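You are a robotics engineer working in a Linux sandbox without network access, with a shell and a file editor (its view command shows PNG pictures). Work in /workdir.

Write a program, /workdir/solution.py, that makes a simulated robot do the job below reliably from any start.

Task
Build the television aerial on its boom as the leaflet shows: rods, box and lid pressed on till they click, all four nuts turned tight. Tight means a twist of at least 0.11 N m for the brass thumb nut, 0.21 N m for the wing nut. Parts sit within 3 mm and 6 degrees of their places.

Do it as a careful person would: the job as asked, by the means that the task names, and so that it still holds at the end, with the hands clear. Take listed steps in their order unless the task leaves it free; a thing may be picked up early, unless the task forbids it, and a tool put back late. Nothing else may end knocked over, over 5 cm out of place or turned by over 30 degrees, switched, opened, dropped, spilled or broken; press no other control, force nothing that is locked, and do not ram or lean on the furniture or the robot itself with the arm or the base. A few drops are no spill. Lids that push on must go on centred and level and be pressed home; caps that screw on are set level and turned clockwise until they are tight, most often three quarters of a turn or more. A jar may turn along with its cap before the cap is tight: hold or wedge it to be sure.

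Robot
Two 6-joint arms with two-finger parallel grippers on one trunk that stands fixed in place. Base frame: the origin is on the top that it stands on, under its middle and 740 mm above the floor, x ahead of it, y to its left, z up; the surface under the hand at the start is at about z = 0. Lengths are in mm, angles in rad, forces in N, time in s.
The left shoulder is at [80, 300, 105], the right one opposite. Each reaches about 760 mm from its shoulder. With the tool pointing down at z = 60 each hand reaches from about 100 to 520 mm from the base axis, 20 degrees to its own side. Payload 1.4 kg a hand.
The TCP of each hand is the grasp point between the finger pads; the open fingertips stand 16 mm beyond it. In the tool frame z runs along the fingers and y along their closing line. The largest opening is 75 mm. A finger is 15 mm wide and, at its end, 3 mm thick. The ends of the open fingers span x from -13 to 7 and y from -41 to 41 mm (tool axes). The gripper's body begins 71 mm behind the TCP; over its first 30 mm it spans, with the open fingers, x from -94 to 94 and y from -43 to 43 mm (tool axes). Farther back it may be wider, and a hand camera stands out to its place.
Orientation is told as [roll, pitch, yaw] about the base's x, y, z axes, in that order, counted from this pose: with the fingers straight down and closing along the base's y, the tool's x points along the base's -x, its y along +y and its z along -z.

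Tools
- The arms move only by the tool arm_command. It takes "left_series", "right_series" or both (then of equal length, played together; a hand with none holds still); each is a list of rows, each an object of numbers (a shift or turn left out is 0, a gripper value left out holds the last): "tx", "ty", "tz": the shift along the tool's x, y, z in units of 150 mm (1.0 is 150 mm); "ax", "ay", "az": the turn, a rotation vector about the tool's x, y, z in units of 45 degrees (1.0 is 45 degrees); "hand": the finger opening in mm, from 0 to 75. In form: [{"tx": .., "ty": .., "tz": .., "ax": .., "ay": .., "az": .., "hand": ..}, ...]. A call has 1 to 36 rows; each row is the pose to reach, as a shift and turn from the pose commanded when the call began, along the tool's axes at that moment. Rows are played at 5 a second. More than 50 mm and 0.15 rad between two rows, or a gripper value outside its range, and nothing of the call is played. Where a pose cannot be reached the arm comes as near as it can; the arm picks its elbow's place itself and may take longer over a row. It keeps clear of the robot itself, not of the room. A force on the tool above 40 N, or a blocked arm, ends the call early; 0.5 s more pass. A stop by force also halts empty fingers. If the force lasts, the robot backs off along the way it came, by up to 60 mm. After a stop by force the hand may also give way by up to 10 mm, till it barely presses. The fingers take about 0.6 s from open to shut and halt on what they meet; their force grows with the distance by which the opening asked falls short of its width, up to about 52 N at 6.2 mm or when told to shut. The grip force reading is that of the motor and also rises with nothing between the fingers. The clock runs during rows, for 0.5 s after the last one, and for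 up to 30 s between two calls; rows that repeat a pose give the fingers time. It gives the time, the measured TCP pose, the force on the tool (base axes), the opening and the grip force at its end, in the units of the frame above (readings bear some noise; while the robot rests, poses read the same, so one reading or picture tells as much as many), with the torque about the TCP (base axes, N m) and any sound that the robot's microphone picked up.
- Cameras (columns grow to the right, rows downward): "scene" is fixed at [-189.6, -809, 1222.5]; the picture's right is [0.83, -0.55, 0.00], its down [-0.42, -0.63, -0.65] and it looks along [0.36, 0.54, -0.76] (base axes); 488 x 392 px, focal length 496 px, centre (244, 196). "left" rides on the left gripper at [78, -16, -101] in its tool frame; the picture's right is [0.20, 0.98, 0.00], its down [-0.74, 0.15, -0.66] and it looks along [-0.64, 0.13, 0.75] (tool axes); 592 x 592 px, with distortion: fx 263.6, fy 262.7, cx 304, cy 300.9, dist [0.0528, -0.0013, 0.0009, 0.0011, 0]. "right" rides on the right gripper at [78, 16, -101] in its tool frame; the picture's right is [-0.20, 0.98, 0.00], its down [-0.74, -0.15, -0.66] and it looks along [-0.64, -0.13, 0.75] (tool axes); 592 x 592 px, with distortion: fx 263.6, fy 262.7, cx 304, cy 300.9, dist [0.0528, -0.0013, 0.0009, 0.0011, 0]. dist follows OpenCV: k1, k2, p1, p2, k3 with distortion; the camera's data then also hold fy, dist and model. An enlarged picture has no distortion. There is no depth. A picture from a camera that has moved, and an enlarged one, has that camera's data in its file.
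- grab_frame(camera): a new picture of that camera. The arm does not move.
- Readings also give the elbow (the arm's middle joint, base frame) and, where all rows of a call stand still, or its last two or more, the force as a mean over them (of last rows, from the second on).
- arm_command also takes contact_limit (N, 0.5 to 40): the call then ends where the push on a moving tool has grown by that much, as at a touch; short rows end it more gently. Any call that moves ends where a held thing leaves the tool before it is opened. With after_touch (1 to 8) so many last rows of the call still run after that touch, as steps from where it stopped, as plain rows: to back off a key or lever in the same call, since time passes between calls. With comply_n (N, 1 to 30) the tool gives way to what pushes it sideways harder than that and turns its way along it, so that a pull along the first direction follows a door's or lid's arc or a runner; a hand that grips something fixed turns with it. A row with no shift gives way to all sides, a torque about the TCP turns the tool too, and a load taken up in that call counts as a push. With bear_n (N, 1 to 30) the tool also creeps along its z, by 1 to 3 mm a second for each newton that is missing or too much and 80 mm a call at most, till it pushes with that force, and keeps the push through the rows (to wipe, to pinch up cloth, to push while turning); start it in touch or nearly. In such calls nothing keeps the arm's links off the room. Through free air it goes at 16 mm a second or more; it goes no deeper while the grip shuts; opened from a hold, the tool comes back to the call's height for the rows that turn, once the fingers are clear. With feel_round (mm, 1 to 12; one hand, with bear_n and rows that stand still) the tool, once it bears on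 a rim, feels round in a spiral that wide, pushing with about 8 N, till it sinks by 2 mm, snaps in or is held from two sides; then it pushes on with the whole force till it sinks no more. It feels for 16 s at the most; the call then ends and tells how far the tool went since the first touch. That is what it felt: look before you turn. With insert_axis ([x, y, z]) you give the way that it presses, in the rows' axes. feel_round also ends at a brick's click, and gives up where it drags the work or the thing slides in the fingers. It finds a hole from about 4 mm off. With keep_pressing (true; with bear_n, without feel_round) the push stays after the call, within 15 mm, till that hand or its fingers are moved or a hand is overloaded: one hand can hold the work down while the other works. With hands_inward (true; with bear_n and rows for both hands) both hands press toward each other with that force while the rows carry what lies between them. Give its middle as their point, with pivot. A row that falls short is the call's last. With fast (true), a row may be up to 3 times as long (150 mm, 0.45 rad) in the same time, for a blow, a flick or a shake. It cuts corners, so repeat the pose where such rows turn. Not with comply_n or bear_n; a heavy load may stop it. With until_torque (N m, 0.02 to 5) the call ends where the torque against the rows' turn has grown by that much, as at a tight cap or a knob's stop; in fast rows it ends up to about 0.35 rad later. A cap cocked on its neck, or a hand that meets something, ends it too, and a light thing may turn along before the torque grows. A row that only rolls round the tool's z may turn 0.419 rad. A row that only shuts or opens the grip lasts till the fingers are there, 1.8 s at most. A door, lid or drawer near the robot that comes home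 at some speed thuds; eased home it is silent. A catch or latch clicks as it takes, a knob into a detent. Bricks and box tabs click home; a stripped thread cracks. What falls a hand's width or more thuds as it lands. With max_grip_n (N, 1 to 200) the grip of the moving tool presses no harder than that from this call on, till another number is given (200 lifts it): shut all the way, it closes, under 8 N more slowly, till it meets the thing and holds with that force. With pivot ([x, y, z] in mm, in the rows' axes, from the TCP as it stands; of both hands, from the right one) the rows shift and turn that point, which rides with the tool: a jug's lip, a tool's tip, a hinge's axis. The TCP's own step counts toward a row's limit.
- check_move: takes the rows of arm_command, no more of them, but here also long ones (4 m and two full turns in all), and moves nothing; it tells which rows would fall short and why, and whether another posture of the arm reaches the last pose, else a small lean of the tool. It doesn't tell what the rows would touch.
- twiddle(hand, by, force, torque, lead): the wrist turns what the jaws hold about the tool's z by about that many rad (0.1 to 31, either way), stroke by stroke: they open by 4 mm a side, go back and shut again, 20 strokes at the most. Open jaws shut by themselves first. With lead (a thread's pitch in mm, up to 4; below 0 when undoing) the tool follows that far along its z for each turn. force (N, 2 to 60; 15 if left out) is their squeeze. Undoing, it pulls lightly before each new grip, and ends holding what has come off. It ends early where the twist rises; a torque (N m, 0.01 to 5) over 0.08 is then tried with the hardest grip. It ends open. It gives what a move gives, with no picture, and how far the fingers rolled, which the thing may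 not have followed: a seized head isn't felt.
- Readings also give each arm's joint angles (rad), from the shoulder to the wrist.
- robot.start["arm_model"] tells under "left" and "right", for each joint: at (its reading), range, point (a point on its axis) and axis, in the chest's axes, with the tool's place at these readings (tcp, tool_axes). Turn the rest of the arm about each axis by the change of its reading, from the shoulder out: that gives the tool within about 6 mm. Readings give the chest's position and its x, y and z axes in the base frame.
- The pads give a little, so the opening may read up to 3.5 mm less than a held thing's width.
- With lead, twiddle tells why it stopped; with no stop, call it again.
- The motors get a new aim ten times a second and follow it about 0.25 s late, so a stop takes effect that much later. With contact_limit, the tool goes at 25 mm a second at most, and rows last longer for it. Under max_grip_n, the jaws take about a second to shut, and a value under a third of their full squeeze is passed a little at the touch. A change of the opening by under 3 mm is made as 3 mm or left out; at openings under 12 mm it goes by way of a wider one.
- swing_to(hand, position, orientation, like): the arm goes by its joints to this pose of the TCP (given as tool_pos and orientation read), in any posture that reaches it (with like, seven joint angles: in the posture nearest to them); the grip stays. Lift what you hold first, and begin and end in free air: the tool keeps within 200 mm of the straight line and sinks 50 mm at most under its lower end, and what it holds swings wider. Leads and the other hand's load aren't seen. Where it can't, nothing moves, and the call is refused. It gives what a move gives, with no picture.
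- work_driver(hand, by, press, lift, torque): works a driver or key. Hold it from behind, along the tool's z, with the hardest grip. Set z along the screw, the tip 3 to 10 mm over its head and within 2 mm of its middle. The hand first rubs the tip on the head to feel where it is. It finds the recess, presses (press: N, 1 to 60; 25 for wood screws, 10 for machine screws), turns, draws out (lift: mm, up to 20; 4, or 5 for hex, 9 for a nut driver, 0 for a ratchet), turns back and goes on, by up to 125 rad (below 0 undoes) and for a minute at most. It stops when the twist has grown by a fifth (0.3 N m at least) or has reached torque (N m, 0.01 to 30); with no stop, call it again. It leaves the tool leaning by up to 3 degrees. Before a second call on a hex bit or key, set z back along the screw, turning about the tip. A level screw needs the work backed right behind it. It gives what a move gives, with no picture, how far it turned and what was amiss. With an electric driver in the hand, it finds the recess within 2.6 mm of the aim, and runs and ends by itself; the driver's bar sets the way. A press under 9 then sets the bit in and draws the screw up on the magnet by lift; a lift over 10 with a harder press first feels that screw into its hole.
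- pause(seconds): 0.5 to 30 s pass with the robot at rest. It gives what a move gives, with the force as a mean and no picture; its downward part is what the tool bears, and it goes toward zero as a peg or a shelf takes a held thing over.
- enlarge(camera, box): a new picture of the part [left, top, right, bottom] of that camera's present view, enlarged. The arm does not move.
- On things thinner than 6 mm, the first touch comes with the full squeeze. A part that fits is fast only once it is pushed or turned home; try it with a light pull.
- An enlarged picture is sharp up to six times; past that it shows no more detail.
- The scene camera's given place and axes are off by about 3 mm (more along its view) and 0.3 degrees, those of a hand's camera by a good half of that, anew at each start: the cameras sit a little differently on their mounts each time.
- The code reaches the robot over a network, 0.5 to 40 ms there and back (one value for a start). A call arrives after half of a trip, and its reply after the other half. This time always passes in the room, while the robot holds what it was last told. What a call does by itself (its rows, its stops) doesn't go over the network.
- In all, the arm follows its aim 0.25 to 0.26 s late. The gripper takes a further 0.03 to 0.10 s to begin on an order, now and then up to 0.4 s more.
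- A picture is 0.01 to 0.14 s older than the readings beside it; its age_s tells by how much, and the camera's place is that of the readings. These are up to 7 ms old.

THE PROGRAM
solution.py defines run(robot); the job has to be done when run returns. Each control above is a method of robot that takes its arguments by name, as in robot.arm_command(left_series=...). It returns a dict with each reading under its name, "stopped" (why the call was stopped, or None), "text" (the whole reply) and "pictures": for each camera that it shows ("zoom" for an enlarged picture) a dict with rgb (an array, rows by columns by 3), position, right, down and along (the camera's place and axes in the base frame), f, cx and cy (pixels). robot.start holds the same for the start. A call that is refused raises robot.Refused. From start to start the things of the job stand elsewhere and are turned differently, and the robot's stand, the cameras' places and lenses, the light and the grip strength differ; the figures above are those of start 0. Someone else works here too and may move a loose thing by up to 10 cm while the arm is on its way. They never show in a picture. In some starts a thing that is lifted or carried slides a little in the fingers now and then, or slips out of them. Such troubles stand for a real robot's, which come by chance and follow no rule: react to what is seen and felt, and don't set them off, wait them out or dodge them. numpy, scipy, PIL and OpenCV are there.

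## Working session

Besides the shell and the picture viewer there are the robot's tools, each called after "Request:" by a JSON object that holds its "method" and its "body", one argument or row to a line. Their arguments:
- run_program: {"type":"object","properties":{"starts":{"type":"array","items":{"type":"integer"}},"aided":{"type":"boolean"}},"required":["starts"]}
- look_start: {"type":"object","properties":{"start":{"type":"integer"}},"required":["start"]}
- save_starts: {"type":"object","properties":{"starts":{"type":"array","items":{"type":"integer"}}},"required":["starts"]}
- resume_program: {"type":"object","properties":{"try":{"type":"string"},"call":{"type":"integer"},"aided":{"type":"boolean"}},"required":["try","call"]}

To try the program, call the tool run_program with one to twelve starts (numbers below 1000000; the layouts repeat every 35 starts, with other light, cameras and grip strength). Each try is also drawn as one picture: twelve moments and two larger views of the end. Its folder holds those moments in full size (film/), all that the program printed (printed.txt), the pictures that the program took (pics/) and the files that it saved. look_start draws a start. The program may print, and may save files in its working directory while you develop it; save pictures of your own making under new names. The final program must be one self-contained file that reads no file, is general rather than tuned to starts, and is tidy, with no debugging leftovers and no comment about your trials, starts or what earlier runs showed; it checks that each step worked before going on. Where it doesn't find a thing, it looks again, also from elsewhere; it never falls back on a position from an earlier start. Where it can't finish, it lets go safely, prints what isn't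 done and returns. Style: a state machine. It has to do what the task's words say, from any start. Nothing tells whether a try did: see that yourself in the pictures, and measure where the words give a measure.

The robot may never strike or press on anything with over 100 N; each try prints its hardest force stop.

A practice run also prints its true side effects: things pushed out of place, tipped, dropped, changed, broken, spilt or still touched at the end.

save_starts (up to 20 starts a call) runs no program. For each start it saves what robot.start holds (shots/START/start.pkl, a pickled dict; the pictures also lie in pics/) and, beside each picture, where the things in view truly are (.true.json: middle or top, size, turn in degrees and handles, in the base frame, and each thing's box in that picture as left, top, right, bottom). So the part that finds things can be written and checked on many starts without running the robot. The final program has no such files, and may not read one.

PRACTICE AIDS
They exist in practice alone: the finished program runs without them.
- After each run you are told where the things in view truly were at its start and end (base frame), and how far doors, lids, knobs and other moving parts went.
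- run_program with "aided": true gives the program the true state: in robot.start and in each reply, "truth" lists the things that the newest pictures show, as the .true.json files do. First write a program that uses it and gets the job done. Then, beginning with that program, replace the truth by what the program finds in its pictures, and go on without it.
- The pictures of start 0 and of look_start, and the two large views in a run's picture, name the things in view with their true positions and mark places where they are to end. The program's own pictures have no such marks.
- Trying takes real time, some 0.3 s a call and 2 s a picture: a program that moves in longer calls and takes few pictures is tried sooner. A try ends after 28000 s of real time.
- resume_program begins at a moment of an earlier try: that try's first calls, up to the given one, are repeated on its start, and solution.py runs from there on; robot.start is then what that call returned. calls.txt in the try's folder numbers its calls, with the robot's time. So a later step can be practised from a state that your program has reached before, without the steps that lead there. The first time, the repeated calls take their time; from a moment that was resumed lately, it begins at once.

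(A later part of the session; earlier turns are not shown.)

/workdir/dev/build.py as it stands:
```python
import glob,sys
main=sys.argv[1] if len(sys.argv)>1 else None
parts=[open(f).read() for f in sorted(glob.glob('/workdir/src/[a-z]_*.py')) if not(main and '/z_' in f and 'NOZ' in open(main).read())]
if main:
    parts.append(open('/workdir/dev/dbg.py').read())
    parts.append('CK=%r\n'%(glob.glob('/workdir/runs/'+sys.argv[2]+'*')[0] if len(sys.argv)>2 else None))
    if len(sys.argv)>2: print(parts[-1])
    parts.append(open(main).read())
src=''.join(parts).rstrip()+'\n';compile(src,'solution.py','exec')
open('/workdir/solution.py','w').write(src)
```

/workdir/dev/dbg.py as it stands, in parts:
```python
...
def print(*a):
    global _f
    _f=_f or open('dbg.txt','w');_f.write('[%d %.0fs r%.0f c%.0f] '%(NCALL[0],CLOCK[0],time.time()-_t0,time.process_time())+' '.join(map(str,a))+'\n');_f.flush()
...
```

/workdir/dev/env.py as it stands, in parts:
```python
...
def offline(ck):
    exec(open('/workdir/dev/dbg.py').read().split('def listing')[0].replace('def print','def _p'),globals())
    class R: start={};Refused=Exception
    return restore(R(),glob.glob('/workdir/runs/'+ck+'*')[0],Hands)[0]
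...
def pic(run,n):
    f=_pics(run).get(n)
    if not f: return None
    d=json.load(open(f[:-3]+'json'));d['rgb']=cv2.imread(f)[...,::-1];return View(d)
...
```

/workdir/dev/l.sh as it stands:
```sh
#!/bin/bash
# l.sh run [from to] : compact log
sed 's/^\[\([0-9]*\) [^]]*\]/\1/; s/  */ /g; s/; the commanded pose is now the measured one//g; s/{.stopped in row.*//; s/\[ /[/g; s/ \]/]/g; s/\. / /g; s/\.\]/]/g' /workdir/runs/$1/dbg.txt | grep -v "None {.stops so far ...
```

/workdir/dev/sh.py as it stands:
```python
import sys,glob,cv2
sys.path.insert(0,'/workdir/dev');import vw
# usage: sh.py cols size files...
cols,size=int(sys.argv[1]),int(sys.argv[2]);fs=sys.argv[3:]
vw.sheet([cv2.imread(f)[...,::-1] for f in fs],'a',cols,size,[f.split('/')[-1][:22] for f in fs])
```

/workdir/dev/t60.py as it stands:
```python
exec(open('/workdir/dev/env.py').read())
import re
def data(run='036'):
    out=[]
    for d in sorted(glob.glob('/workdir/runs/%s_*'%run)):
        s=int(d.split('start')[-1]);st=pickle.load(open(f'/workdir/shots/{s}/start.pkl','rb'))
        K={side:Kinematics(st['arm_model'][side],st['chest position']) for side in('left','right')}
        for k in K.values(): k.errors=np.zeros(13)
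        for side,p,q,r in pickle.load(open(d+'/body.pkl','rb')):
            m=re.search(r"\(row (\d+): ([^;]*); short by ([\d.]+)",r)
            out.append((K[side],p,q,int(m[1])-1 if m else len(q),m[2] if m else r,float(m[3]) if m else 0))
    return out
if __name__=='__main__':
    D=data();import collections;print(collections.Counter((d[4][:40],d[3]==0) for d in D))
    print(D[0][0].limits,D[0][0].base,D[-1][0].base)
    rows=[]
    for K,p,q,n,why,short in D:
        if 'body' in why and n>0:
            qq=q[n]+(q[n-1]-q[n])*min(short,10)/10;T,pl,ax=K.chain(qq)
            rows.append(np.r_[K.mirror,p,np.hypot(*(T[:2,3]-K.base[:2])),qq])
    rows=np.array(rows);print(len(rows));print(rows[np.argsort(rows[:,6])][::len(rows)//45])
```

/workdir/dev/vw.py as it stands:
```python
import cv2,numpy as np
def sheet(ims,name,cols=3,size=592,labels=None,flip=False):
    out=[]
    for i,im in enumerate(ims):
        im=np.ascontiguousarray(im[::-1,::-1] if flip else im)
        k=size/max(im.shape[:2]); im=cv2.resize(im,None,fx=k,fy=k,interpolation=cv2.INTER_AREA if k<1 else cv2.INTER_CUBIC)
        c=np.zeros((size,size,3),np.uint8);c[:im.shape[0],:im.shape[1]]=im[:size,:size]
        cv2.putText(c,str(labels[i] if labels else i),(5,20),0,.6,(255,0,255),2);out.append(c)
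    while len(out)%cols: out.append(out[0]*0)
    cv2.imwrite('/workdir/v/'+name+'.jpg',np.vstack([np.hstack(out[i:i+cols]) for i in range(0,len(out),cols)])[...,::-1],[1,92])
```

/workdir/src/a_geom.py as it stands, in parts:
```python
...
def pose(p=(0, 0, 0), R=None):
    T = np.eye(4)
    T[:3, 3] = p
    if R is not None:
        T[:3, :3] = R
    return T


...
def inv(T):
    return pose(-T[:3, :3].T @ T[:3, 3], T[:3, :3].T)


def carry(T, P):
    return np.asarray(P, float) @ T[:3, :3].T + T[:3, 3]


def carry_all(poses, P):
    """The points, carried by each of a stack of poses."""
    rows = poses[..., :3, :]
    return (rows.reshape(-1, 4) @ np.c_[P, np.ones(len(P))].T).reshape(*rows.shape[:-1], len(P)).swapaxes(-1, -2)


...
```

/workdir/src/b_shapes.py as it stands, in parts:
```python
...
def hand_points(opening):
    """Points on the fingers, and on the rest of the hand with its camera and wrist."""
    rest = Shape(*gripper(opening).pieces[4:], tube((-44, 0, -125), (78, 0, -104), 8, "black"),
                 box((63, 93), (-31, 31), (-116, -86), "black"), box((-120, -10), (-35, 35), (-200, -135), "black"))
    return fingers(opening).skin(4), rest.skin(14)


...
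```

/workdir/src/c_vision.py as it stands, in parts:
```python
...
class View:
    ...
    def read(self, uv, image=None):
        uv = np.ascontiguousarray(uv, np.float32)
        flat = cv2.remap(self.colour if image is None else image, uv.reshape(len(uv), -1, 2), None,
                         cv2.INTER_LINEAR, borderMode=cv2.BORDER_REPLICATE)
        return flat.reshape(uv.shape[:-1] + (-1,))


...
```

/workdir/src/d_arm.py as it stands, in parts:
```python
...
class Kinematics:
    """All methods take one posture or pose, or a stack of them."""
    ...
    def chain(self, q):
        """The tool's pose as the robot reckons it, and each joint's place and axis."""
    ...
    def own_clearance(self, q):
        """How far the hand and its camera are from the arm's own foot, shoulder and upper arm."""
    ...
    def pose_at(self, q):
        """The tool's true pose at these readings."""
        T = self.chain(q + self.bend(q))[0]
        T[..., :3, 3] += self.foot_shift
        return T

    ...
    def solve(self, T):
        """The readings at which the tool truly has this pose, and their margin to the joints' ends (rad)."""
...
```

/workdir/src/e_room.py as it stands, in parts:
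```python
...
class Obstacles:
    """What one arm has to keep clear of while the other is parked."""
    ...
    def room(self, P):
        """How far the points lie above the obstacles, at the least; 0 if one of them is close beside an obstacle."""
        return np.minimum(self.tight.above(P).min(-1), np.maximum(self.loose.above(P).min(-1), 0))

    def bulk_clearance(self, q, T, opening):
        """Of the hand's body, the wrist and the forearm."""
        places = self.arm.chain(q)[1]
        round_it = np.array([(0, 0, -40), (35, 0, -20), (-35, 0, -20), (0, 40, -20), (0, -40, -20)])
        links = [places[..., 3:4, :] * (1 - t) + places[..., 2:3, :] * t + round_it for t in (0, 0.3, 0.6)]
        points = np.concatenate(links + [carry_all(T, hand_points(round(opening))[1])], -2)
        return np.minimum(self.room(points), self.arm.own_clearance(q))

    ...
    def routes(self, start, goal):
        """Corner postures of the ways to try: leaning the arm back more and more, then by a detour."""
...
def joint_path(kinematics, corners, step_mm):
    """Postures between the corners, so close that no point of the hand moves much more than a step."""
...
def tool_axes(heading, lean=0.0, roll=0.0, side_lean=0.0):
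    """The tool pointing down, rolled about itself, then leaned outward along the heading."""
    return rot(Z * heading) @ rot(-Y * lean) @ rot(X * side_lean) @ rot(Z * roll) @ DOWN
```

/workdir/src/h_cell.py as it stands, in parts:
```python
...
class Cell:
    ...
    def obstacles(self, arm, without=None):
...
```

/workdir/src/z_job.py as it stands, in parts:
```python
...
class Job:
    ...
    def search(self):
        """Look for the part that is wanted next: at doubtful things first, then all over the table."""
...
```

View /workdir/v/a.jpg

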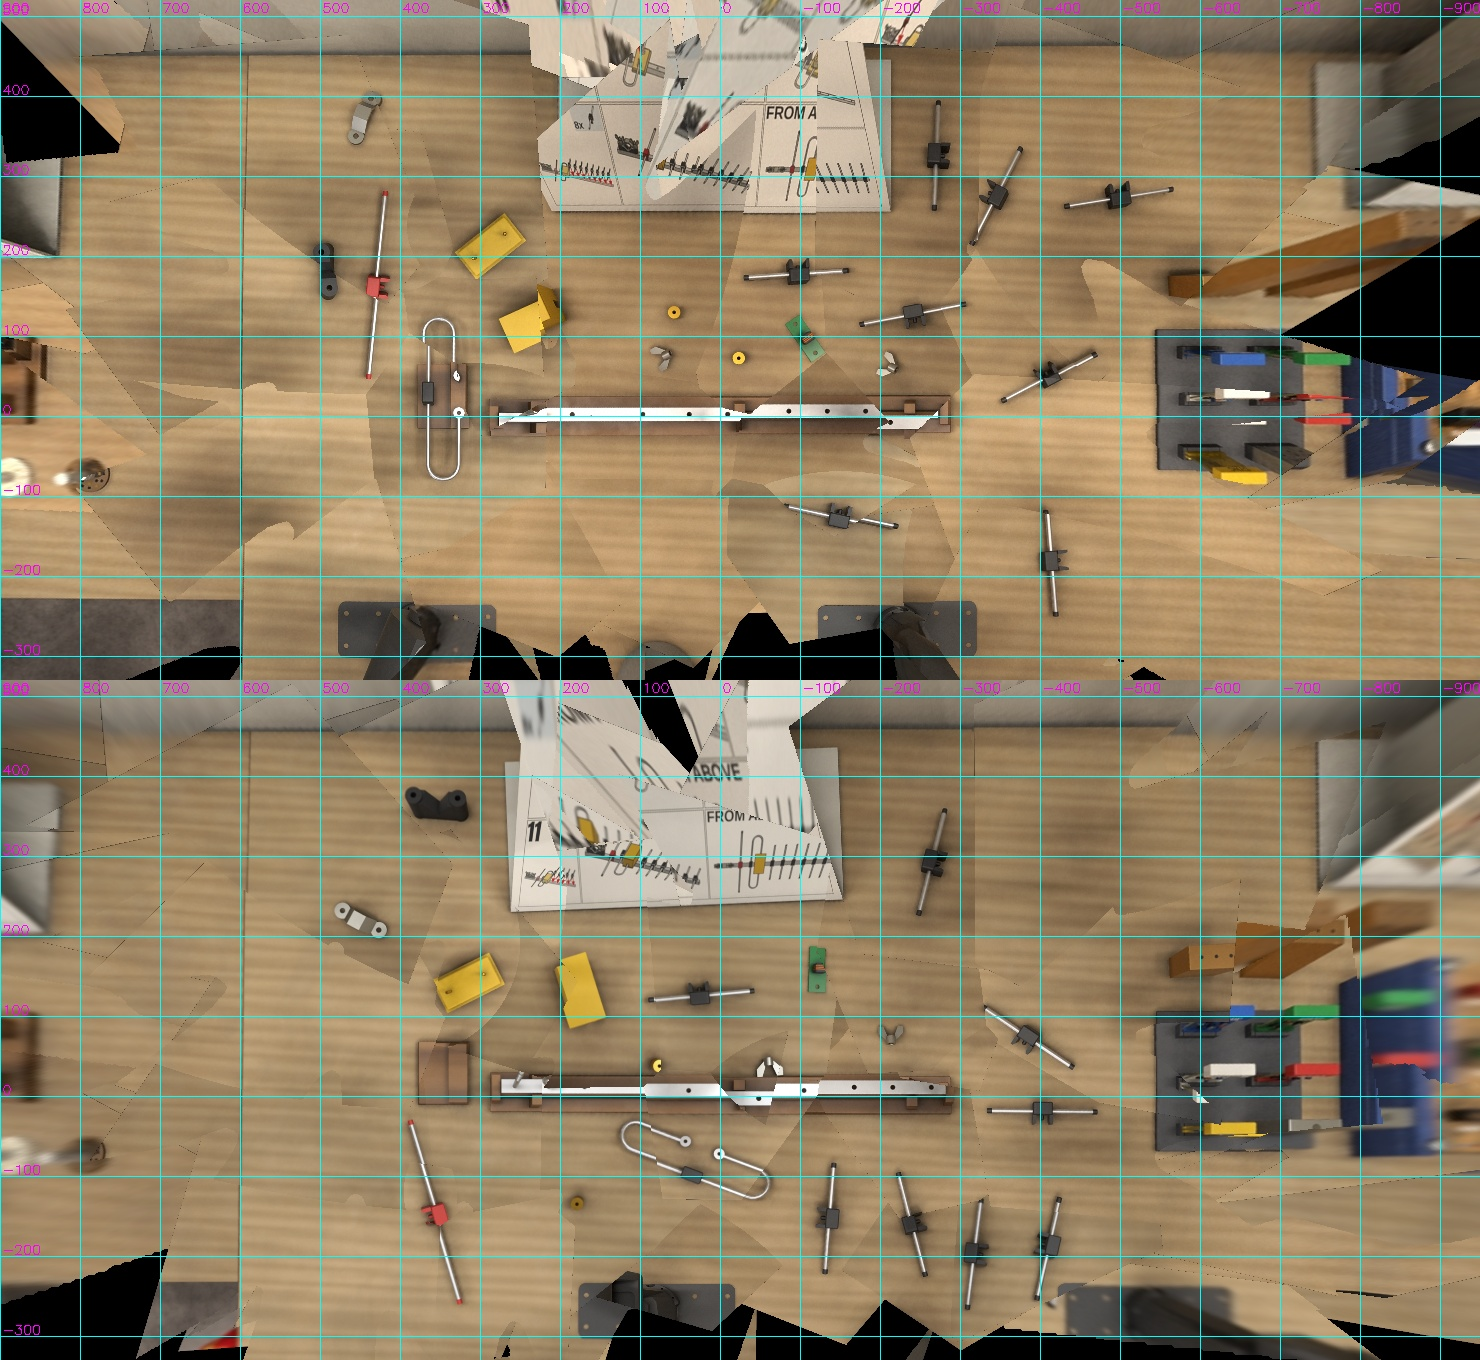

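```bash
cd /workdir && W=230 dev/l.sh 037_start17 1440 1490 | grep -v "^[0-9]* look" | head -48; cat dev/t76.py
```

```text
1442 ! arm_command None {'heard': 'snap'}
1443 pressed True snap p [321.9 10.4 50.2] F [0 -1.7 1.4] aim-m [-0 -4 0 1 -0 -2] gap 15.0
1443 > release rod
1445 > check_seat rod
1446 at_seat [-0.1 0.1 -0.6 1.2 -1.2 0.7] [0.7, 0.67, 0.64, 0.8]
1446 > tick_off rod
1446 true T[330, 10, 34] -89 0
1446 > choose rod
1446 chain rod [156 -239 8] tilt 90 cost 3.82 right w 6 z [-0.27 -0.43 -0.86] 
1446 > approach rod
1451 refind rod 0.78 moved [0.32 1.04 1.96 0.07 0.23 -0.03] vs rest [2.01 -0.21 0.16]
1451 hold.follow [0.32 1.04 1.96 0.07 0.23 -0.03] floor 1.9 score 0.8
1451 > pick rod
1453 hold.follow [-0.2 -0.22 0.54 -0.03 0.09 0.47] floor 2.5 score 0.77
1454 settled [-0.78 -0.17 0.28] -> [-0.78 -0.17 0.28 0.03 -0 0.11] calls 0 F [-1.4 -1.6 -0.7]
1457 held rod True [0.77, 0.81] G [0.3 -0.4 -0.4 -1.1 0.5 -0.3] gap 4.9
1457 > put_down rod
1457 dest ([158.0, -96.0, 8.0], 90)
1458 put_down: there is no clear way
1458 > recover rod
1459 > recover_load rod
1460 > put_down rod
1460 dest ([158.0, -96.0, 8.0], 90)
1465 ! arm_command None {'right hand out of reach, approached as far as the arm can': "row 1 (row 1: the arm would meet the robot's body; short by 9.0 mm and 0.0 rad)"}
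1465 put_down: a move with the rod was stopped: right hand out of reach, approached as far as the arm can
1465 > recover rod
1466 > recover_load rod
1467 > put_down rod
1467 dest ([158.0, -96.0, 8.0], 90)
1472 ! arm_command None {'right hand out of reach, approached as far as the arm can': "row 1 (row 1: the arm would meet the robot's body; short by 11.0 mm and 0.0 rad)"}
1472 put_down: a move with the rod was stopped: right hand out of reach, approached as far as the arm can
1472 > recover rod
1473 > recover_load rod
1474 > put_down rod
1474 dest ([158.0, -96.0, 8.0], 90)
1479 ! arm_command None {'right hand out of reach, approached as far as the arm can': "row 1 (row 1: the arm would meet the robot's body; short by 7.0 mm and 0.0 rad)"}
1479 put_down: a move with the rod was stopped: right hand out of reach, approached as far as the arm can
1479 > recover rod
1480 > recover_load rod
1481 > put_down rod
1481 dest ([158.0, -96.0, 8.0], 90)
1483 ! arm_command None {'right hand out of reach, approached as far as the arm can': "row 3 (row 3: the arm would meet the robot's body; short by 4.0 mm and 0.017 rad)"}
1483 put_down: the right arm was stopped on its way: right hand out of reach, approached as far as the arm can
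1483 > recover rod
1484 > recover_load rod
1485 > put_down rod
1485 dest ([158.0, -96.0, 8.0], 90)
1487 ! arm_command None {'right hand out of reach, approached as far as the arm can': "row 1 (row 1: the arm would meet the robot's body; short by 9.0 mm and 0.035 rad)"}
from env import *
for ck in sys.argv[1:]:
    cell=offline(ck)
    for a in cell.arms:
        print(ck,a.side,'*'*(a is cell.active),'q',a.q,'p',a.pose[:3,3].round(),'z',a.pose[:3,2],'x',a.pose[:3,0],'F',a.force,'err',np.r_[a.errors[:6]/DEG,a.errors[6:9],a.errors[9:]/DEG].round(1),'own',a.own_clearance(a.q).round())
```

```bash
cd /workdir/dev && export OMP_NUM_THREADS=1 OPENBLAS_NUM_THREADS=1; cat > t85.py <<'E'
from env import *
Kinematics.foot_shift=property(lambda s:s.errors[6:9])
for ck in ('1458_recover','1465_recover','1490_recover','1496_recover'):
    cell=offline('037_start17/ck'+ck);arm=cell.active;ar=cell.obstacles(arm)
    p=[p for p in cell.parts if p.held][0];P=carry(p.pose,p.kind.skin)
    H=carry(arm.pose,hand_points(5)[1])
    print(ck,arm.q,arm.pose[:3,3].round(),'z',arm.pose[:3,2],'x',arm.pose[:3,0],'own',arm.own_clearance(arm.q).round(),'bulk',ar.bulk_clearance(arm.q,arm.pose,5).round(),'load',ar.room(P).round(),'nearest trunk',H[np.argmin(np.hypot(H[:,0],H[:,1]))].round(), 'wrist',arm.chain(arm.q)[1][2:4].round().tolist())
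    goal=arm.q.copy()
cell=offline('037_start17/ck1458_recover');arm=cell.active;ar=cell.obstacles(arm)
p=[p for p in cell.parts if p.held][0];load=carry(inv(arm.pose)@p.pose,p.kind.skin)
goal=offline('037_start17/ck1465_recover').active.q
for k,corners in zip(range(18),ar.routes(arm.q,goal)):
    path=joint_path(arm,corners,10);T=arm.pose_at(path)
    print(k,len(path),ar.room(carry_all(T,load)).min().round(),ar.bulk_clearance(path,T,5).min().round(),arm.own_clearance(path).min().round())
E
python t85.py; grep -l "meet the robot" ../runs/*/dbg.txt | wc -l;  grep -h "would meet" ../runs/03*/dbg.txt | grep -o "would meet[^;]*" | sort | uniq -c; grep -l check_move *.py
```

```text
1458_recover [ 0.84  0.22  2.11  1.3   1.67 -0.18] [ 172. -212.   50.] z [-0.27 -0.43 -0.86] x [-0.46 -0.73  0.51] own 27.0 bulk 27.0 load 31.0 nearest trunk [ 180. -112.   94.] wrist [[112.0, -242.0, 362.0], [259.0, -80.0, 237.0]]
1465_recover [ 1.85 -0.53  2.72  0.74  2.1  -1.88] [ 132. -108.   46.] z [ 0.44  0.28 -0.85] x [0.75 0.41 0.52] own 42.0 bulk 42.0 load 29.0 nearest trunk [  52. -103.  104.] wrist [[90.0, -408.0, 333.0], [27.0, -183.0, 240.0]]
1490_recover [ 1.84 -0.55  2.7   0.77  2.09 -1.9 ] [ 132. -109.   51.] z [ 0.43  0.27 -0.86] x [0.75 0.42 0.51] own 46.0 bulk 46.0 load 33.0 nearest trunk [  52. -104.  109.] wrist [[91.0, -413.0, 331.0], [28.0, -184.0, 246.0]]
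1496_recover [ 1.84 -0.55  2.7   0.77  2.09 -1.9 ] [ 132. -109.   51.] z [ 0.43  0.27 -0.86] x [0.75 0.42 0.51] own 46.0 bulk 46.0 load 33.0 nearest trunk [  52. -104.  109.] wrist [[91.0, -413.0, 331.0], [28.0, -184.0, 246.0]]
0 92 12.0 -427.0 22.0
1 92 12.0 -427.0 22.0
2 96 17.0 -422.0 25.0
3 96 17.0 -422.0 25.0
4 92 12.0 -427.0 22.0
5 101 25.0 -416.0 28.0
6 96 17.0 -422.0 25.0
7 101 25.0 -416.0 28.0
8 92 12.0 -427.0 22.0
9 109 28.0 -406.0 28.0
10 101 25.0 -416.0 28.0
11 96 17.0 -422.0 25.0
12 109 28.0 -406.0 28.0
13 101 25.0 -416.0 28.0
14 109 28.0 -406.0 28.0
15 109 28.0 -406.0 28.0
16 128 28.0 -410.0 25.0
17 216 -383.0 -412.0 33.0
11
     79 would meet the robot's body
mbody.py
```

```bash
cd /workdir/dev && cat mbody.py | head -50; grep -l "body" t*.py; grep -h "would meet" ../runs/03[57]*/dbg.txt | wc -l; grep -l "would meet" ../runs/03[0-9]*/dbg.txt
```

```text
# NOZ
def run(robot):
    arms=[Arm(robot,'left'),Arm(robot,'right')]
    for arm in arms:
        arm.anchor();arm.follow(joint_path(arm,[arm.q,np.r_[arm.q[0],PARKED[1:]],PARKED],36),free=True)
    rng=np.random.default_rng(int(abs(robot.start['left_tool_pos'][0]*1e3+robot.start['right_tool_pos'][1]*77)))
    out=[];t0=time.time()
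    for arm in arms:
        arm.errors=np.zeros(13)
        arm.follow(joint_path(arm,[arm.q,np.r_[0,PARKED[1:]]],36),free=True);arm.anchor()
        now=arm.chain(arm.aim)[0];n=0
        while n<260:
            h=rng.uniform(-1.7,1.7);lean=rng.uniform(-0.9,0.9);roll=rng.uniform(-1.9,1.9);side=rng.uniform(-.9,.9)*(rng.random()<.7);z=rng.choice([25,50,90,150,220])+rng.uniform(-10,10)
            R=tool_axes(h,lean,roll,side);d=np.array([math.cos(h),math.sin(h),0])
            T=np.array([pose(arm.base+d*r+z*Z,R) for r in np.arange(400,40,-10)])
            q,m=arm.solve(T);ok=np.cumprod(m>0.01)>0
            if ok.sum()<6: continue
            T,q=T[ok],q[ok];n+=1
            rows=[]
            for M in inv(now)@T:
                rows.append(dict(zip(("tx","ty","tz","ax","ay","az"),np.r_[M[:3,3]/150,rotvec(M[:3,:3])/(45*DEG)].tolist())))
            try: r=robot.check_move(**{arm.side+'_series':rows})['text']
            except robot.Refused as e: r='REFUSED '+str(e)
            out.append((arm.side,(h,lean,roll,side,z),q,r))
            if n<4: print(np.round([h,lean,roll,side,z],2),len(q),r[:700])
        arm.follow(joint_path(arm,[arm.q,PARKED],36),free=True)
        pickle.dump(out,open('body.pkl','wb'))
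    _print(len(out),time.time()-t0)
t33.py
t37.py
t50.py
t60.py
t61.py
t64.py
65
../runs/035_start1/dbg.txt
../runs/035_start14/dbg.txt
../runs/035_start19/dbg.txt
../runs/035_start5/dbg.txt
../runs/035_start8/dbg.txt
../runs/036_start0/dbg.txt
../runs/036_start1/dbg.txt
../runs/036_start2/dbg.txt
../runs/036_start3/dbg.txt
../runs/037_start10/dbg.txt
../runs/037_start17/dbg.txt
```

```bash
cd /workdir/dev && export OMP_NUM_THREADS=1 OPENBLAS_NUM_THREADS=1; ls ../runs/036_start*/body.pkl; cat t64.py | head -40; W=250 ./l.sh 037_start10 1700 1712 | grep -v look | head; python - <<'E'
import pickle,glob,collections,re
c=collections.Counter()
for f in glob.glob('/workdir/runs/036_start*/body.pkl'):
    for side,p,q,r in pickle.load(open(f,'rb')):
        for w in set(re.findall(r"rows? [0-9 to,and-]*: ([^;.(]*)",r)): c[w]+=1
print(c.most_common(8));print(r[:400])
E
```

```text
../runs/036_start0/body.pkl
../runs/036_start1/body.pkl
../runs/036_start2/body.pkl
../runs/036_start3/body.pkl
exec(open('/workdir/dev/t60.py').read().split("if __name__")[0])
D=data();rows=[]
for K,p,q,n,why,short in D:
    h,lean,roll,side,z=p
    if n>0 and side==0 and z<62 and -.15<lean<.5 and h*K.mirror>-.9:
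        rows.append((K.mirror,h,lean,roll,z,410-10*n,'body' in why,*q[n-1][1:4],short))
rows=np.array(rows,float)
np.set_printoptions(threshold=99999);print(rows[np.argsort(rows[:,3])][::3])
1700 settled [-0.4 0.48 -0] -> [-0.4 0.48 -0 0.06 0.1 -0.06] calls 0 F [-0.4 -0.6 -0.4]
1703 held rod True [0.87, 0.86] G [-0.2 -0.3 -0.1 -0.8 -0.2 -0.1] gap 4.9
1703 > put_down rod
1703 dest ([162.0, -106.0, 8.0], 90)
1708 ! arm_command None {'right hand out of reach, approached as far as the arm can': "row 1 (row 1: the arm would meet the robot's body; short by 7.0 mm and 0.017 rad)"}
1708 put_down: the right arm was stopped on its way: right hand out of reach, approached as far as the arm can
1708 > recover rod
1709 > recover_load rod
1710 > put_down rod
1710 dest ([219.0, -538.0, 8.0], 90)
[("the arm would meet the robot's body", 990), ('joint 4 at its end ', 16), ('joint 6 at its end ', 6), ('joint 4, 6 at its end ', 3)]
right hand would fall short: row 28, 29, 30, 31 (row 28: the arm would meet the robot's body; short by 4.0 mm and 0.0 rad; no clear posture reaches the last pose from here; it does with the tool turned by [0.087, 0.489, 0.157] rad about the base axes)
```

```bash
cd /workdir/dev && export OMP_NUM_THREADS=1 OPENBLAS_NUM_THREADS=1; sed -n 1,22p t60.py; cat > t86.py <<'E'
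exec(open('/workdir/dev/t60.py').read().split("if __name__")[0])
D=data();bad=[];good=[]
OB={}
for K,p,q,n,why,short in D:
    K.errors=np.zeros(13)
    if K.mirror not in OB: OB[K.mirror]=Obstacles(K,[])
    ob=OB[K.mirror];ob.arm=K
    T=K.chain(q)[0];c=np.array([min(ob.room(carry(t,hand_points(20)[1])+0*Z),99) if carry(t,hand_points(20)[1])[:,2].min()>0 else np.nan for t in T]);own=K.own_clearance(q)
    b=ob.bulk_clearance(q,T,20)
    if 0<n<len(q) and 'body' in why and b[n]>3:
        H=carry(T[n],hand_points(20)[1]);pl=K.chain(q[n])[1];m=np.array([1,K.mirror,1])
        bad.append((K.mirror*p[0],*p[1:],own[n],b[n],short,*(H[np.argmin(np.hypot(H[:,0],H[:,1]))]*m),*(pl[3]*m)))
bad=np.array(bad);print(len(D),len(bad));np.set_printoptions(threshold=99999,precision=1);print(bad[np.argsort(bad[:,0])][:45])
E
python t86.py
```

```text
exec(open('/workdir/dev/env.py').read())
import re
def data(run='036'):
    out=[]
    for d in sorted(glob.glob('/workdir/runs/%s_*'%run)):
        s=int(d.split('start')[-1]);st=pickle.load(open(f'/workdir/shots/{s}/start.pkl','rb'))
        K={side:Kinematics(st['arm_model'][side],st['chest position']) for side in('left','right')}
        for k in K.values(): k.errors=np.zeros(13)
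        for side,p,q,r in pickle.load(open(d+'/body.pkl','rb')):
            m=re.search(r"\(row (\d+): ([^;]*); short by ([\d.]+)",r)
            out.append((K[side],p,q,int(m[1])-1 if m else len(q),m[2] if m else r,float(m[3]) if m else 0))
    return out
if __name__=='__main__':
    D=data();import collections;print(collections.Counter((d[4][:40],d[3]==0) for d in D))
    print(D[0][0].limits,D[0][0].base,D[-1][0].base)
    rows=[]
    for K,p,q,n,why,short in D:
        if 'body' in why and n>0:
            qq=q[n]+(q[n-1]-q[n])*min(short,10)/10;T,pl,ax=K.chain(qq)
            rows.append(np.r_[K.mirror,p,np.hypot(*(T[:2,3]-K.base[:2])),qq])
    rows=np.array(rows);print(len(rows));print(rows[np.argsort(rows[:,6])][::len(rows)//45])
2080 15
[[ -1.6   0.9   0.   -0.7  57.5  69.6  17.2  12.   65.8  21.   92.6 153.9  73.6 237.5]
 [ -1.5  -0.   -0.2  -0.7  17.1  91.1  31.9   8.  101.7  -1.   83.3 208.1 -43.4 219.2]
 [ -1.4   0.3   0.8   0.7  19.3   4.6   4.6  11.   94.   75.5 118.2 163.2 154.5 246. ]
 [ -0.7   0.   -1.7  -0.1  16.    9.9   9.9  12.  112.6 111.  158.4 139.2 194.1 258.4]
 [ -0.6  -0.1   0.5   0.   57.9   3.6   3.6   4.  155.9 122.6 122.3 197.3 169.  291.4]
 [  0.1   0.2   1.8   0.4  46.4   9.7   9.7   6.  122.  253.3 195.4 150.4 329.3 284.1]
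 [  0.5  -0.   -1.7   0.7  49.9  16.2  16.2   7.  175.8 353.4 179.  110.9 533.7 203.6]
 [  0.6   0.5  -1.7   0.3  32.8   4.1   4.1   8.  154.5 299.8 147.7  78.7 421.8 233.1]
 [  0.8   0.7  -1.5   0.8  86.7   8.4   8.4   4.  214.7 240.5 162.8 286.1 280.2 219.7]
 [  0.8   0.2  -1.9  -0.   40.7  17.   17.    4.  113.6 353.7 225.8  97.9 390.2 270.9]
 [  1.1  -0.2  -1.8   0.7  29.8   5.7   5.7   4.   12.  435.6  40.3   1.6 556.9 183.4]
 [  1.2   0.3  -0.8  -0.1  25.7   5.7   5.7   4.  127.8 321.6 108.4  88.5 416.7 266.3]
 [  1.3   0.4   0.8   0.4  30.6   8.9   8.9   6.  153.4 320.2  84.2 116.7 397.5 268.1]
 [  1.5   0.3  -1.3  -0.4  32.5   5.3   5.3   9.    4.4 394.1 206.1  47.2 422.6 270.9]
 [  1.7   0.7   0.8   0.8  48.4   4.4   4.4   8.  118.  375.9 251.  158.1 425.9 243. ]]
```

```bash
cd /workdir/dev && export OMP_NUM_THREADS=1 OPENBLAS_NUM_THREADS=1; python - <<'E'
s=open('mbody.py').read()
a=s.index("            h=rng.uniform(-1.7,1.7)");b=s.index("            q,m=arm.solve(T)")
s=s[:a]+'''            az=arm.mirror*rng.uniform(-.9,1.1);h=rng.uniform(-3.1,3.1);lean=rng.uniform(0,0.9);roll=rng.uniform(-3.1,3.1);side=0;z=rng.choice([25,50,90,150,220])+rng.uniform(-10,10)
            R=tool_axes(h,lean,roll,side);d=np.array([math.cos(az),math.sin(az),0])
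            T=np.array([pose(d*r+z*Z,R) for r in np.arange(330,0,-10)])
'''+s[b:]
s=s.replace("ok=np.cumprod(m>0.01)>0","ok=np.cumprod((m>0.01)&(arm.own_clearance(q)>25))>0").replace("ok.sum()<6","ok.sum()<18").replace("n<260","n<300")
open('mbody2.py','w').write(s)
E
cd .. && python dev/build.py dev/mbody2.py
```

```text
(no output)
```

Request:
{"method": "run_program", "body": {
  "starts": [0],
  "aided": true
}}

```text
start 0: the program ran to its end; ended at 40 s after 610 calls; force stops 0; side effects: none; picture: runs/042_start0/film.png
truly, at the start (base frame, mm): folded dipole middle [476.0, 504.0, 11.0], turned -149.0 degrees; matching board middle [478.0, 52.0, 7.0], turned -87.0 degrees; mast clamp block middle [227.0, 440.0, 11.0], turned 176.0 degrees; mast clamp strap middle [687.0, 407.0, 8.0], turned 54.0 degrees; short aerial rod middle [195.0, -409.0, 8.0], turned 138.0 degrees; short aerial rod middle [196.0, -222.0, 8.0], turned -12.0 degrees; short aerial rod middle [444.0, -271.0, 8.0], turned 22.0 degrees; short aerial rod middle [582.0, -336.0, 8.0], turned 149.0 degrees; short aerial rod middle [331.0, -394.0, 8.0], turned 36.0 degrees; short aerial rod middle [587.0, -437.0, 8.0], turned -104.0 degrees; short aerial rod middle [184.0, 0.0, 8.0], turned -176.0 degrees; short aerial rod middle [416.0, -127.0, 8.0], turned -11.0 degrees; long reflector rod middle [160.0, 204.0, 8.0], turned -6.0 degrees; junction box base middle [457.0, 291.0, 19.0], turned -83.0 degrees; brass thumb nut middle [484.0, -77.0, 9.0], turned 167.0 degrees; junction box lid middle [494.0, 162.0, 18.0], turned 69.0 degrees
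truly, at the end (base frame, mm): folded dipole middle [476.0, 504.0, 11.0], turned -149.0 degrees; matching board middle [478.0, 52.0, 7.0], turned -87.0 degrees; mast clamp block middle [227.0, 440.0, 11.0], turned 176.0 degrees; mast clamp strap middle [687.0, 407.0, 8.0], turned 54.0 degrees; short aerial rod middle [444.0, -271.0, 8.0], turned 22.0 degrees; short aerial rod middle [582.0, -336.0, 8.0], turned 149.0 degrees; short aerial rod middle [331.0, -394.0, 8.0], turned 36.0 degrees; short aerial rod middle [587.0, -437.0, 8.0], turned -104.0 degrees; short aerial rod middle [184.0, 0.0, 8.0], turned -176.0 degrees; short aerial rod middle [416.0, -127.0, 8.0], turned -11.0 degrees; long reflector rod middle [160.0, 204.0, 8.0], turned -6.0 degrees; junction box base middle [457.0, 291.0, 19.0], turned -83.0 degrees; brass thumb nut middle [258.0, -124.0, 9.0], turned -39.0 degrees; junction box lid middle [494.0, 162.0, 18.0], turned 69.0 degrees; wing nut middle [412.0, 167.0, 5.0], turned 132.0 degrees; wing nut middle [487.0, -127.0, 5.0], turned -158.0 degrees
600 102.49005436897278
```

```bash
cd /workdir/dev && export OMP_NUM_THREADS=1 OPENBLAS_NUM_THREADS=1; cat > t87.py <<'E'
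exec(open('/workdir/dev/t60.py').read().split("if __name__")[0])
D=data('042');rows=[];free=[]
def pts(K,q):
    T,pl,_=K.chain(q);round_it=np.array([(0,0,-40),(35,0,-20),(-35,0,-20),(0,40,-20),(0,-40,-20)])
    return np.vstack([carry(T,hand_points(75)[0]),carry(T,hand_points(75)[1])]+[pl[3]*(1-t)+pl[2]*t+round_it for t in(0,.3,.6)])*(1,K.mirror,1)
for K,p,q,n,why,short in D:
    if 0<n<len(q) and 'body' in why:
        P=pts(K,q[n]+(q[n-1]-q[n])*min(short,10)/10);i=np.argmin(np.hypot(P[:,0],P[:,1]));rows.append((np.hypot(*P[i,:2]),*P[i],i,K.mirror,p[4]))
    elif n==len(q):
        P=pts(K,q[-1]);i=np.argmin(np.hypot(P[:,0],P[:,1]));free.append((np.hypot(*P[i,:2]),*P[i],i))
rows=np.array(rows);free=np.array(free);print(len(rows),len(free),sum(d[3]==0 for d in D));np.set_printoptions(threshold=99999,precision=0)
print(np.percentile(rows[:,0],[0,10,50,90,97,100]));print(rows[np.argsort(-rows[:,0])][:25]);print(free[np.argsort(free[:,0])][:8])
for lo,hi in((0,40),(40,80),(80,130),(130,200),(200,400)):
    r=rows[(rows[:,3]>lo)&(rows[:,3]<hi)];print(lo,hi,len(r),np.percentile(r[:,0],[0,10,50,90,100]) if len(r) else '')
E
python t87.py
```

```text
504 91 5
[ 0.  2. 13. 40. 51. 62.]
[[  62.   60.  -17.  212. 1784.    1.   20.]
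 [  57.   53.  -20.   36. 1754.   -1.   29.]
 [  56.   35.   43.   49.  793.    1.   48.]
 [  55.   53.   15.  237. 1784.   -1.   27.]
 [  55.   44.   33.   32.  832.   -1.   25.]
 [  55.   46.  -30.   48. 1092.   -1.   31.]
 [  54.   54.    3.   39. 1090.   -1.   21.]
 [  54.   48.  -24.   34. 1769.   -1.   26.]
 [  53.   46.   26.   24.  832.   -1.   17.]
 [  53.   53.    1.   87. 1672.    1.   32.]
 [  53.   53.   -7.   52. 1769.   -1.   20.]
 [  53.   41.  -34.   54. 1076.    1.   34.]
 [  53.   50.  -18.  115. 1707.   -1.   51.]
 [  52.   51.   -6.   95. 1672.    1.   18.]
 [  51.   40.   32.  129. 1722.    1.   27.]
 [  51.   48.  -16.   50. 1092.   -1.   42.]
 [  51.   48.   17.   17. 1109.   -1.   18.]
 [  50.   50.    2.   96. 1672.    1.   33.]
 [  50.   50.   -1.  165. 1197.    1.   45.]
 [  50.   40.   30.  146. 1722.    1.   54.]
 [  50.   49.   -9.   45. 1196.    1.   17.]
 [  50.   50.    2.   51. 1517.   -1.   16.]
 [  49.   48.   10.   83. 1595.   -1.   20.]
 [  49.   42.   25.  258. 1779.    1.   34.]
 [  48.   39.  -28.   71. 1672.    1.   22.]]
[[   1.   -1.    0.  278.  715.]
 [   1.   -0.    1.  254. 1575.]
 [   1.   -1.    1.  236. 1017.]
 [   1.   -0.    1.  222. 1651.]
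 [   1.    1.    1.  424. 1225.]
 [   1.   -1.   -0.  232.  753.]
 [   1.    1.    0.  297. 1704.]
 [   1.   -1.    1.  265.  893.]]
0 40 7 [41. 47. 54. 56. 57.]
40 80 22 [ 7. 34. 46. 53. 56.]
80 130 125 [ 0. 11. 31. 42. 53.]
130 200 201 [ 0.  2.  8. 26. 50.]
200 400 148 [ 0.  1.  4. 26. 62.]
```

```bash
cd /workdir/dev && export OMP_NUM_THREADS=1 OPENBLAS_NUM_THREADS=1; cat > t88.py <<'E'
exec(open('/workdir/dev/t60.py').read().split("if __name__")[0])
D=data('036');base=HAND_CORNERS.copy();D2=data('042')
K=[d[0] for d in D if d[0].mirror<0][0]
for extra in ([],[(-95,44,-75),(-95,-44,-75)],[(-95,35,-75),(-95,-35,-75)],[(-95,20,-80),(-95,-20,-80)],[(-95,0,-80)],[(-105,30,-85),(-105,-30,-85)]):
    HAND_CORNERS=np.array(list(base)+extra);c=[];f=[]
    for k,p,q,n,why,short in D:
        if 0<n<len(q) and 'body' in why: c.append(k.own_clearance(q[n]+(q[n-1]-q[n])*min(short,10)/10))
        if n>0: f.append(k.own_clearance(q[:n]).min())
    print(extra,'at contact',np.percentile(c,[0,3,20,50,80,97,99,100]).round(),'free<-8:',np.mean(np.array(f)<-8).round(3),'event',K.own_clearance(np.array([1.85,-.53,2.72,.74,2.1,-1.88])).round())
E
python t88.py
```

```text
[] at contact [-28. -21. -12.  -4.   2. 168. 198. 235.] free<-8: 0.149 event 41.0
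[(-95, 44, -75), (-95, -44, -75)] at contact [-28. -21. -12.  -4.   2. 168. 196. 235.] free<-8: 0.149 event -15.0
[(-95, 35, -75), (-95, -35, -75)] at contact [-28. -21. -12.  -4.   2. 168. 196. 235.] free<-8: 0.149 event -11.0
[(-95, 20, -80), (-95, -20, -80)] at contact [-28. -21. -12.  -4.   2. 168. 198. 235.] free<-8: 0.149 event 0.0
[(-95, 0, -80)] at contact [-28. -21. -12.  -4.   2. 168. 198. 235.] free<-8: 0.149 event 16.0
[(-105, 30, -85), (-105, -30, -85)] at contact [-28. -21. -12.  -4.   2. 168. 198. 235.] free<-8: 0.149 event -10.0
```

```bash
cd /workdir && W=150 dev/l.sh 037_start0 1765 1850 | grep -E "chain|refind|hold.f|settled|pick:|held" | head -40; ls runs/037_start0/d17[6-9]* runs/037_start0/d18[0-4]* | head -30
```

```text
1768 chain rod [596 -392 8] tilt 89 cost 3.38 right w 24 z [0.7 0.21 -0.68] 
1771 refind rod 0.75 moved [2.36 3.48 -4.42 -0.23 -0.09 -0.8] vs rest [-4.34 -0.1 0.22]
1771 hold.follow [2.36 3.48 -4.42 -0.23 -0.09 -0.8] floor -4.4 score 0.76
1773 hold.follow [0.09 -2.79 0.55 -0.43 0.19 -0.46] floor -3.9 score 0.83
1776 settled [0.14 2.31 -0.53] -> [-0.03 0.41 -0.94 -0.26 0.13 -0.07] calls 2 F [-2.4 0.4 -0.9]
1777 ! arm_command stopped in row 4 (right hand): the held thing left the tool 
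1777 pick: the fingers did not shut on the rod
1782 chain rod [614 -394 8] tilt 89 cost 6.83 right w 24 z [0.34 -0.51 -0.79] 
1785 refind rod 0.69 moved [-1.27 -3.75 -3.76 -0.07 0.53 -0.37] vs rest [-3.62 -0.32 1.03]
1785 hold.follow [-1.27 -3.75 -3.76 -0.07 0.53 -0.37] floor -3.9 score 0.83
1792 chain rod [613 -353 8] tilt 89 cost 2.91 right w 24 z [0.65 0.32 -0.68] 
1795 refind rod 0.69 moved [0.49 -1.22 -3.46 -0.03 0.08 -0.8] vs rest [-3.42 -0.1 0.23]
1795 hold.follow [0.49 -1.22 -3.46 -0.03 0.08 -0.8] floor -3.5 score 0.83
1797 hold.follow [-0.12 0.74 -0.51 -0.23 0.31 -0.06] floor -4.1 score 0.83
1798 settled [-0.16 0.44 0.49] -> [-0.16 0.44 0.49 0.2 0.04 -0.14] calls 0 F [-0.8 -0.1 -0.8]
1799 pick: the fingers did not shut on the rod
1804 chain rod [635 -353 8] tilt 89 cost 2.93 right w 24 z [0.63 0.38 -0.68] 
1807 refind rod 0.68 moved [1.87 3.15 -3.25 -0.32 0.02 -0.79] vs rest [-3.2 -0.23 0.21]
1807 hold.follow [1.87 3.15 -3.25 -0.32 0.02 -0.79] floor -3.3 score 0.83
1809 hold.follow [-0.5 -2.43 -1.02 -0.12 0.34 -0.46] floor -4.4 score 0.83
1821 settled [-1.52 1.71 -1.31] -> [0.02 0.86 -0.16 -0.09 0.06 0.05] calls 11 F [-2.1 0.4 0.1]
1822 pick: the fingers did not shut on the rod
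1827 chain rod [653 -351 8] tilt 89 cost 3.64 right w 24 z [0.62 0.38 -0.68] 
1830 refind rod 0.71 moved [1.32 -2 -3.45 -0.29 -0.28 -0.73] vs rest [-3.34 -0.13 0.16]
1830 hold.follow [1.32 -2 -3.45 -0.29 -0.28 -0.73] floor -3.4 score 0.83
1832 hold.follow [0.08 -1.22 -0.68 -0.25 0.27 -0.38] floor -4.2 score 0.8
1840 settled [0.79 0.02 3.24] -> [-0.56 0.42 0.22 -0.33 0.36 -0.4] calls 7 F [-1 0.8 -0.4]
1841 pick: the fingers did not shut on the rod
1849 chain rod [666 -345 8] tilt 89 cost 6.94 right w 24 z [0.59 -0.39 -0.71] 
runs/037_start0/d1761_254_hover_rod.jpg
runs/037_start0/d1768_255_notice.jpg
runs/037_start0/d1771_256_hover_rod.jpg
runs/037_start0/d1782_257_notice.jpg
runs/037_start0/d1785_258_hover_rod.jpg
runs/037_start0/d1792_259_notice.jpg
runs/037_start0/d1795_260_hover_rod.jpg
runs/037_start0/d1804_261_notice.jpg
runs/037_start0/d1807_262_hover_rod.jpg
runs/037_start0/d1827_263_notice.jpg
runs/037_start0/d1830_264_hover_rod.jpg
runs/037_start0/d1849_265_notice.jpg
```

```bash
cd /workdir/dev && cat > picks.py <<'E'
import re,glob,sys,collections,math
T=collections.defaultdict(lambda:[0,0,[]])
for f in [f for r in sys.argv[1:] for f in sorted(glob.glob('/workdir/runs/%s_start*/dbg.txt'%r))]:
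    last=None;open_=None
    for l in open(f):
        m=re.search(r'chain ([a-z ]+) \[ *([-\d.]+) +([-\d.]+) +([-\d.]+) *\] tilt (\d+) cost ([\d.]+) (\w+) w ([\d.]+) z \[ *([-\d.]+) +([-\d.]+) +([-\d.]+) *\] ?(M?)',l)
        if m: last=m
        if '> pick' in l and last:
            r=math.hypot(float(last[2])-60,float(last[3])-(300 if last[7]=='left' else -300));lean=round(math.degrees(math.acos(-float(last[11]))))
            key=(last[1].replace('reflector','rod'),last[8],'tilt%d'%(round(int(last[5])/45)*45),'lean>35' if lean>35 else 'lean<=35',last[12]);T[key][0]+=1;open_=(key,r,lean)
        if re.search(r'\] pick: ',l) and open_: T[open_[0]][1]+=1;T[open_[0]][2].append('%s:r%d/%d'%(f.split('/')[-2][1:].replace('_start','.'),open_[1],open_[2]))
for k,v in sorted(T.items()): print(*k,v[0],'fail',v[1],*v[2][:12])
E
python picks.py 035 037
```

```text
board 12 tilt0 lean<=35  1 fail 0
board 14.4 tilt0 lean<=35 M 25 fail 2 35.16:r532/20 35.4:r453/0
box base 35.6 tilt0 lean<=35 M 26 fail 1 35.5:r187/0
box base 43 tilt0 lean<=35  1 fail 0
box base 43 tilt0 lean>35  1 fail 0
box base 47.8 tilt0 lean<=35  1 fail 0
box base 47.8 tilt0 lean>35  2 fail 0
clamp block 18 tilt0 lean<=35 M 22 fail 1 35.14:r408/0
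clamp block 20 tilt0 lean<=35  2 fail 1 35.4:r573/30
clamp block 20 tilt0 lean>35  12 fail 5 35.1:r632/44 35.7:r677/47 37.7:r685/51 37.7:r686/49 37.7:r709/52
clamp block 72 tilt0 lean<=35  1 fail 0
dipole 13.8 tilt0 lean<=35 M 22 fail 0
dipole 13.8 tilt0 lean>35  1 fail 0
dipole 23.6 tilt0 lean>35  1 fail 0
lid 43 tilt0 lean<=35  9 fail 0
lid 43 tilt0 lean<=35 M 22 fail 0
lid 43 tilt0 lean>35  1 fail 0
rod 16 tilt0 lean<=35 M 137 fail 1 35.4:r435/0
rod 24 tilt0 lean>35  1 fail 0
rod 24 tilt90 lean<=35  31 fail 1 37.6:r579/31
rod 24 tilt90 lean>35  193 fail 46 35.1:r573/45 35.1:r574/46 35.1:r200/47 35.1:r200/37 35.1:r200/46 35.1:r203/37 35.1:r199/46 35.1:r199/37 35.14:r366/42 35.14:r372/42 35.14:r372/47 35.14:r166/47
rod 6 tilt90 lean<=35  36 fail 3 35.5:r127/0 35.5:r125/0 37.0:r147/16
rod 6 tilt90 lean>35  1 fail 0
strap 18 tilt0 lean<=35 M 22 fail 0
strap 18 tilt0 lean>35  6 fail 1 35.19:r597/39
thumb nut 14 tilt0 lean<=35  5 fail 1 37.6:r501/16
thumb nut 14 tilt0 lean<=35 M 44 fail 1 37.12:r495/0
thumb nut 14 tilt0 lean>35  1 fail 0
wing nut 30 tilt0 lean<=35  1 fail 0
wing nut 30 tilt0 lean<=35 M 41 fail 0
wing nut 30 tilt90 lean<=35  33 fail 1 37.15:r432/30
wing nut 30 tilt90 lean>35  46 fail 6 35.5:r218/43 35.5:r413/43 37.12:r527/43 37.12:r530/43 37.15:r432/44 37.17:r481/44
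```

```bash
cd /workdir/dev && sed -i 's/\*v\[2\]\[:12\]/*v[2][-14:]/' picks.py && python picks.py 037 | grep -v "fail 0"; cd ..; python - <<'E'
import sys;sys.path.insert(0,'dev')
from env import *
import env
ims=[]
for n in (1797,1809,1832):
    v=pic('037_start0',n);cv2.imwrite('v/p%d.jpg'%n,v.rgb[...,::-1])
E
sed -n '/^def rod_shape/,/^$/p' src/b_shapes.py; sed -n 1,22p src/b_shapes.py; python dev/sh.py 3 480 v/p1797.jpg v/p1809.jpg runs/037_start0/d1807_262_hover_rod.jpg
```

```text
clamp block 20 tilt0 lean>35  5 fail 3 37.7:r685/51 37.7:r686/49 37.7:r709/52
rod 24 tilt90 lean<=35  13 fail 1 37.6:r579/31
rod 24 tilt90 lean>35  81 fail 11 37.0:r543/47 37.0:r555/47 37.0:r577/47 37.0:r595/47 37.0:r575/46 37.11:r552/47 37.11:r563/37 37.11:r601/47 37.12:r245/37 37.15:r182/41 37.17:r427/47
rod 6 tilt90 lean<=35  18 fail 1 37.0:r147/16
thumb nut 14 tilt0 lean<=35  3 fail 1 37.6:r501/16
thumb nut 14 tilt0 lean<=35 M 24 fail 1 37.12:r495/0
wing nut 30 tilt90 lean<=35  14 fail 1 37.15:r432/30
wing nut 30 tilt90 lean>35  24 fail 4 37.12:r527/43 37.12:r530/43 37.15:r432/44 37.17:r481/44
def rod_shape(half, tone):
    items = [box((-11.75, 11.75), (-7.8, 7.8), (0, 16), tone, 1.45), *clip(7.9, tone, 11.8, 1.4)]
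    for s in (1, -1):
        items += [weighted(0.2, tube((s * 11, 0, 4.6), (s * (half - 2.9), 0, 4.6), GLEAM, "metal", ends=False)),
                  weighted(1.5, tube((s * (half - 2.9), 0, 4.6), (s * (half + 2.9), 0, 4.6), 3.1, tone))]
    return Shape(*items)

# ---------------------------------------------------------------------------
# The gripper, in the tool's frame
# ---------------------------------------------------------------------------

TIP = 15.0                                   # the fingertips, along the tool's z
CAMERA = {"left": pose((77.8, -16.1, -101.4), rot(np.array([-34.36, -27.96, 74.72]) * DEG)),
          "right": pose((77.8, 16.1, -101.4), rot(np.array([-29.5, -36.25, 96.8]) * DEG))}


def finger_pieces(opening):
    pieces = []
    for s in (1, -1):
        def section(z, xs, ys):
            return [(x, s * (opening / 2 + y), z) for x in xs for y in ys]

        pieces += [Piece(section(14.8, (5.5, -5.1), (0, 2.7)) + section(7.3, (6.1,), (0, 4))
                         + section(1.2, (-17.3,), (0,)) + section(-12.1, (5.9, -29.3), (0.8, 7.3)),
                         "black", creases=False),
                   Piece(section(-11.1, (5.9, -28.6), (0.8, 6.9)) + section(-51.2, (5.7, -64.8), (3.2, 23.9)),
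                         "black", creases=False)]
    return pieces
```

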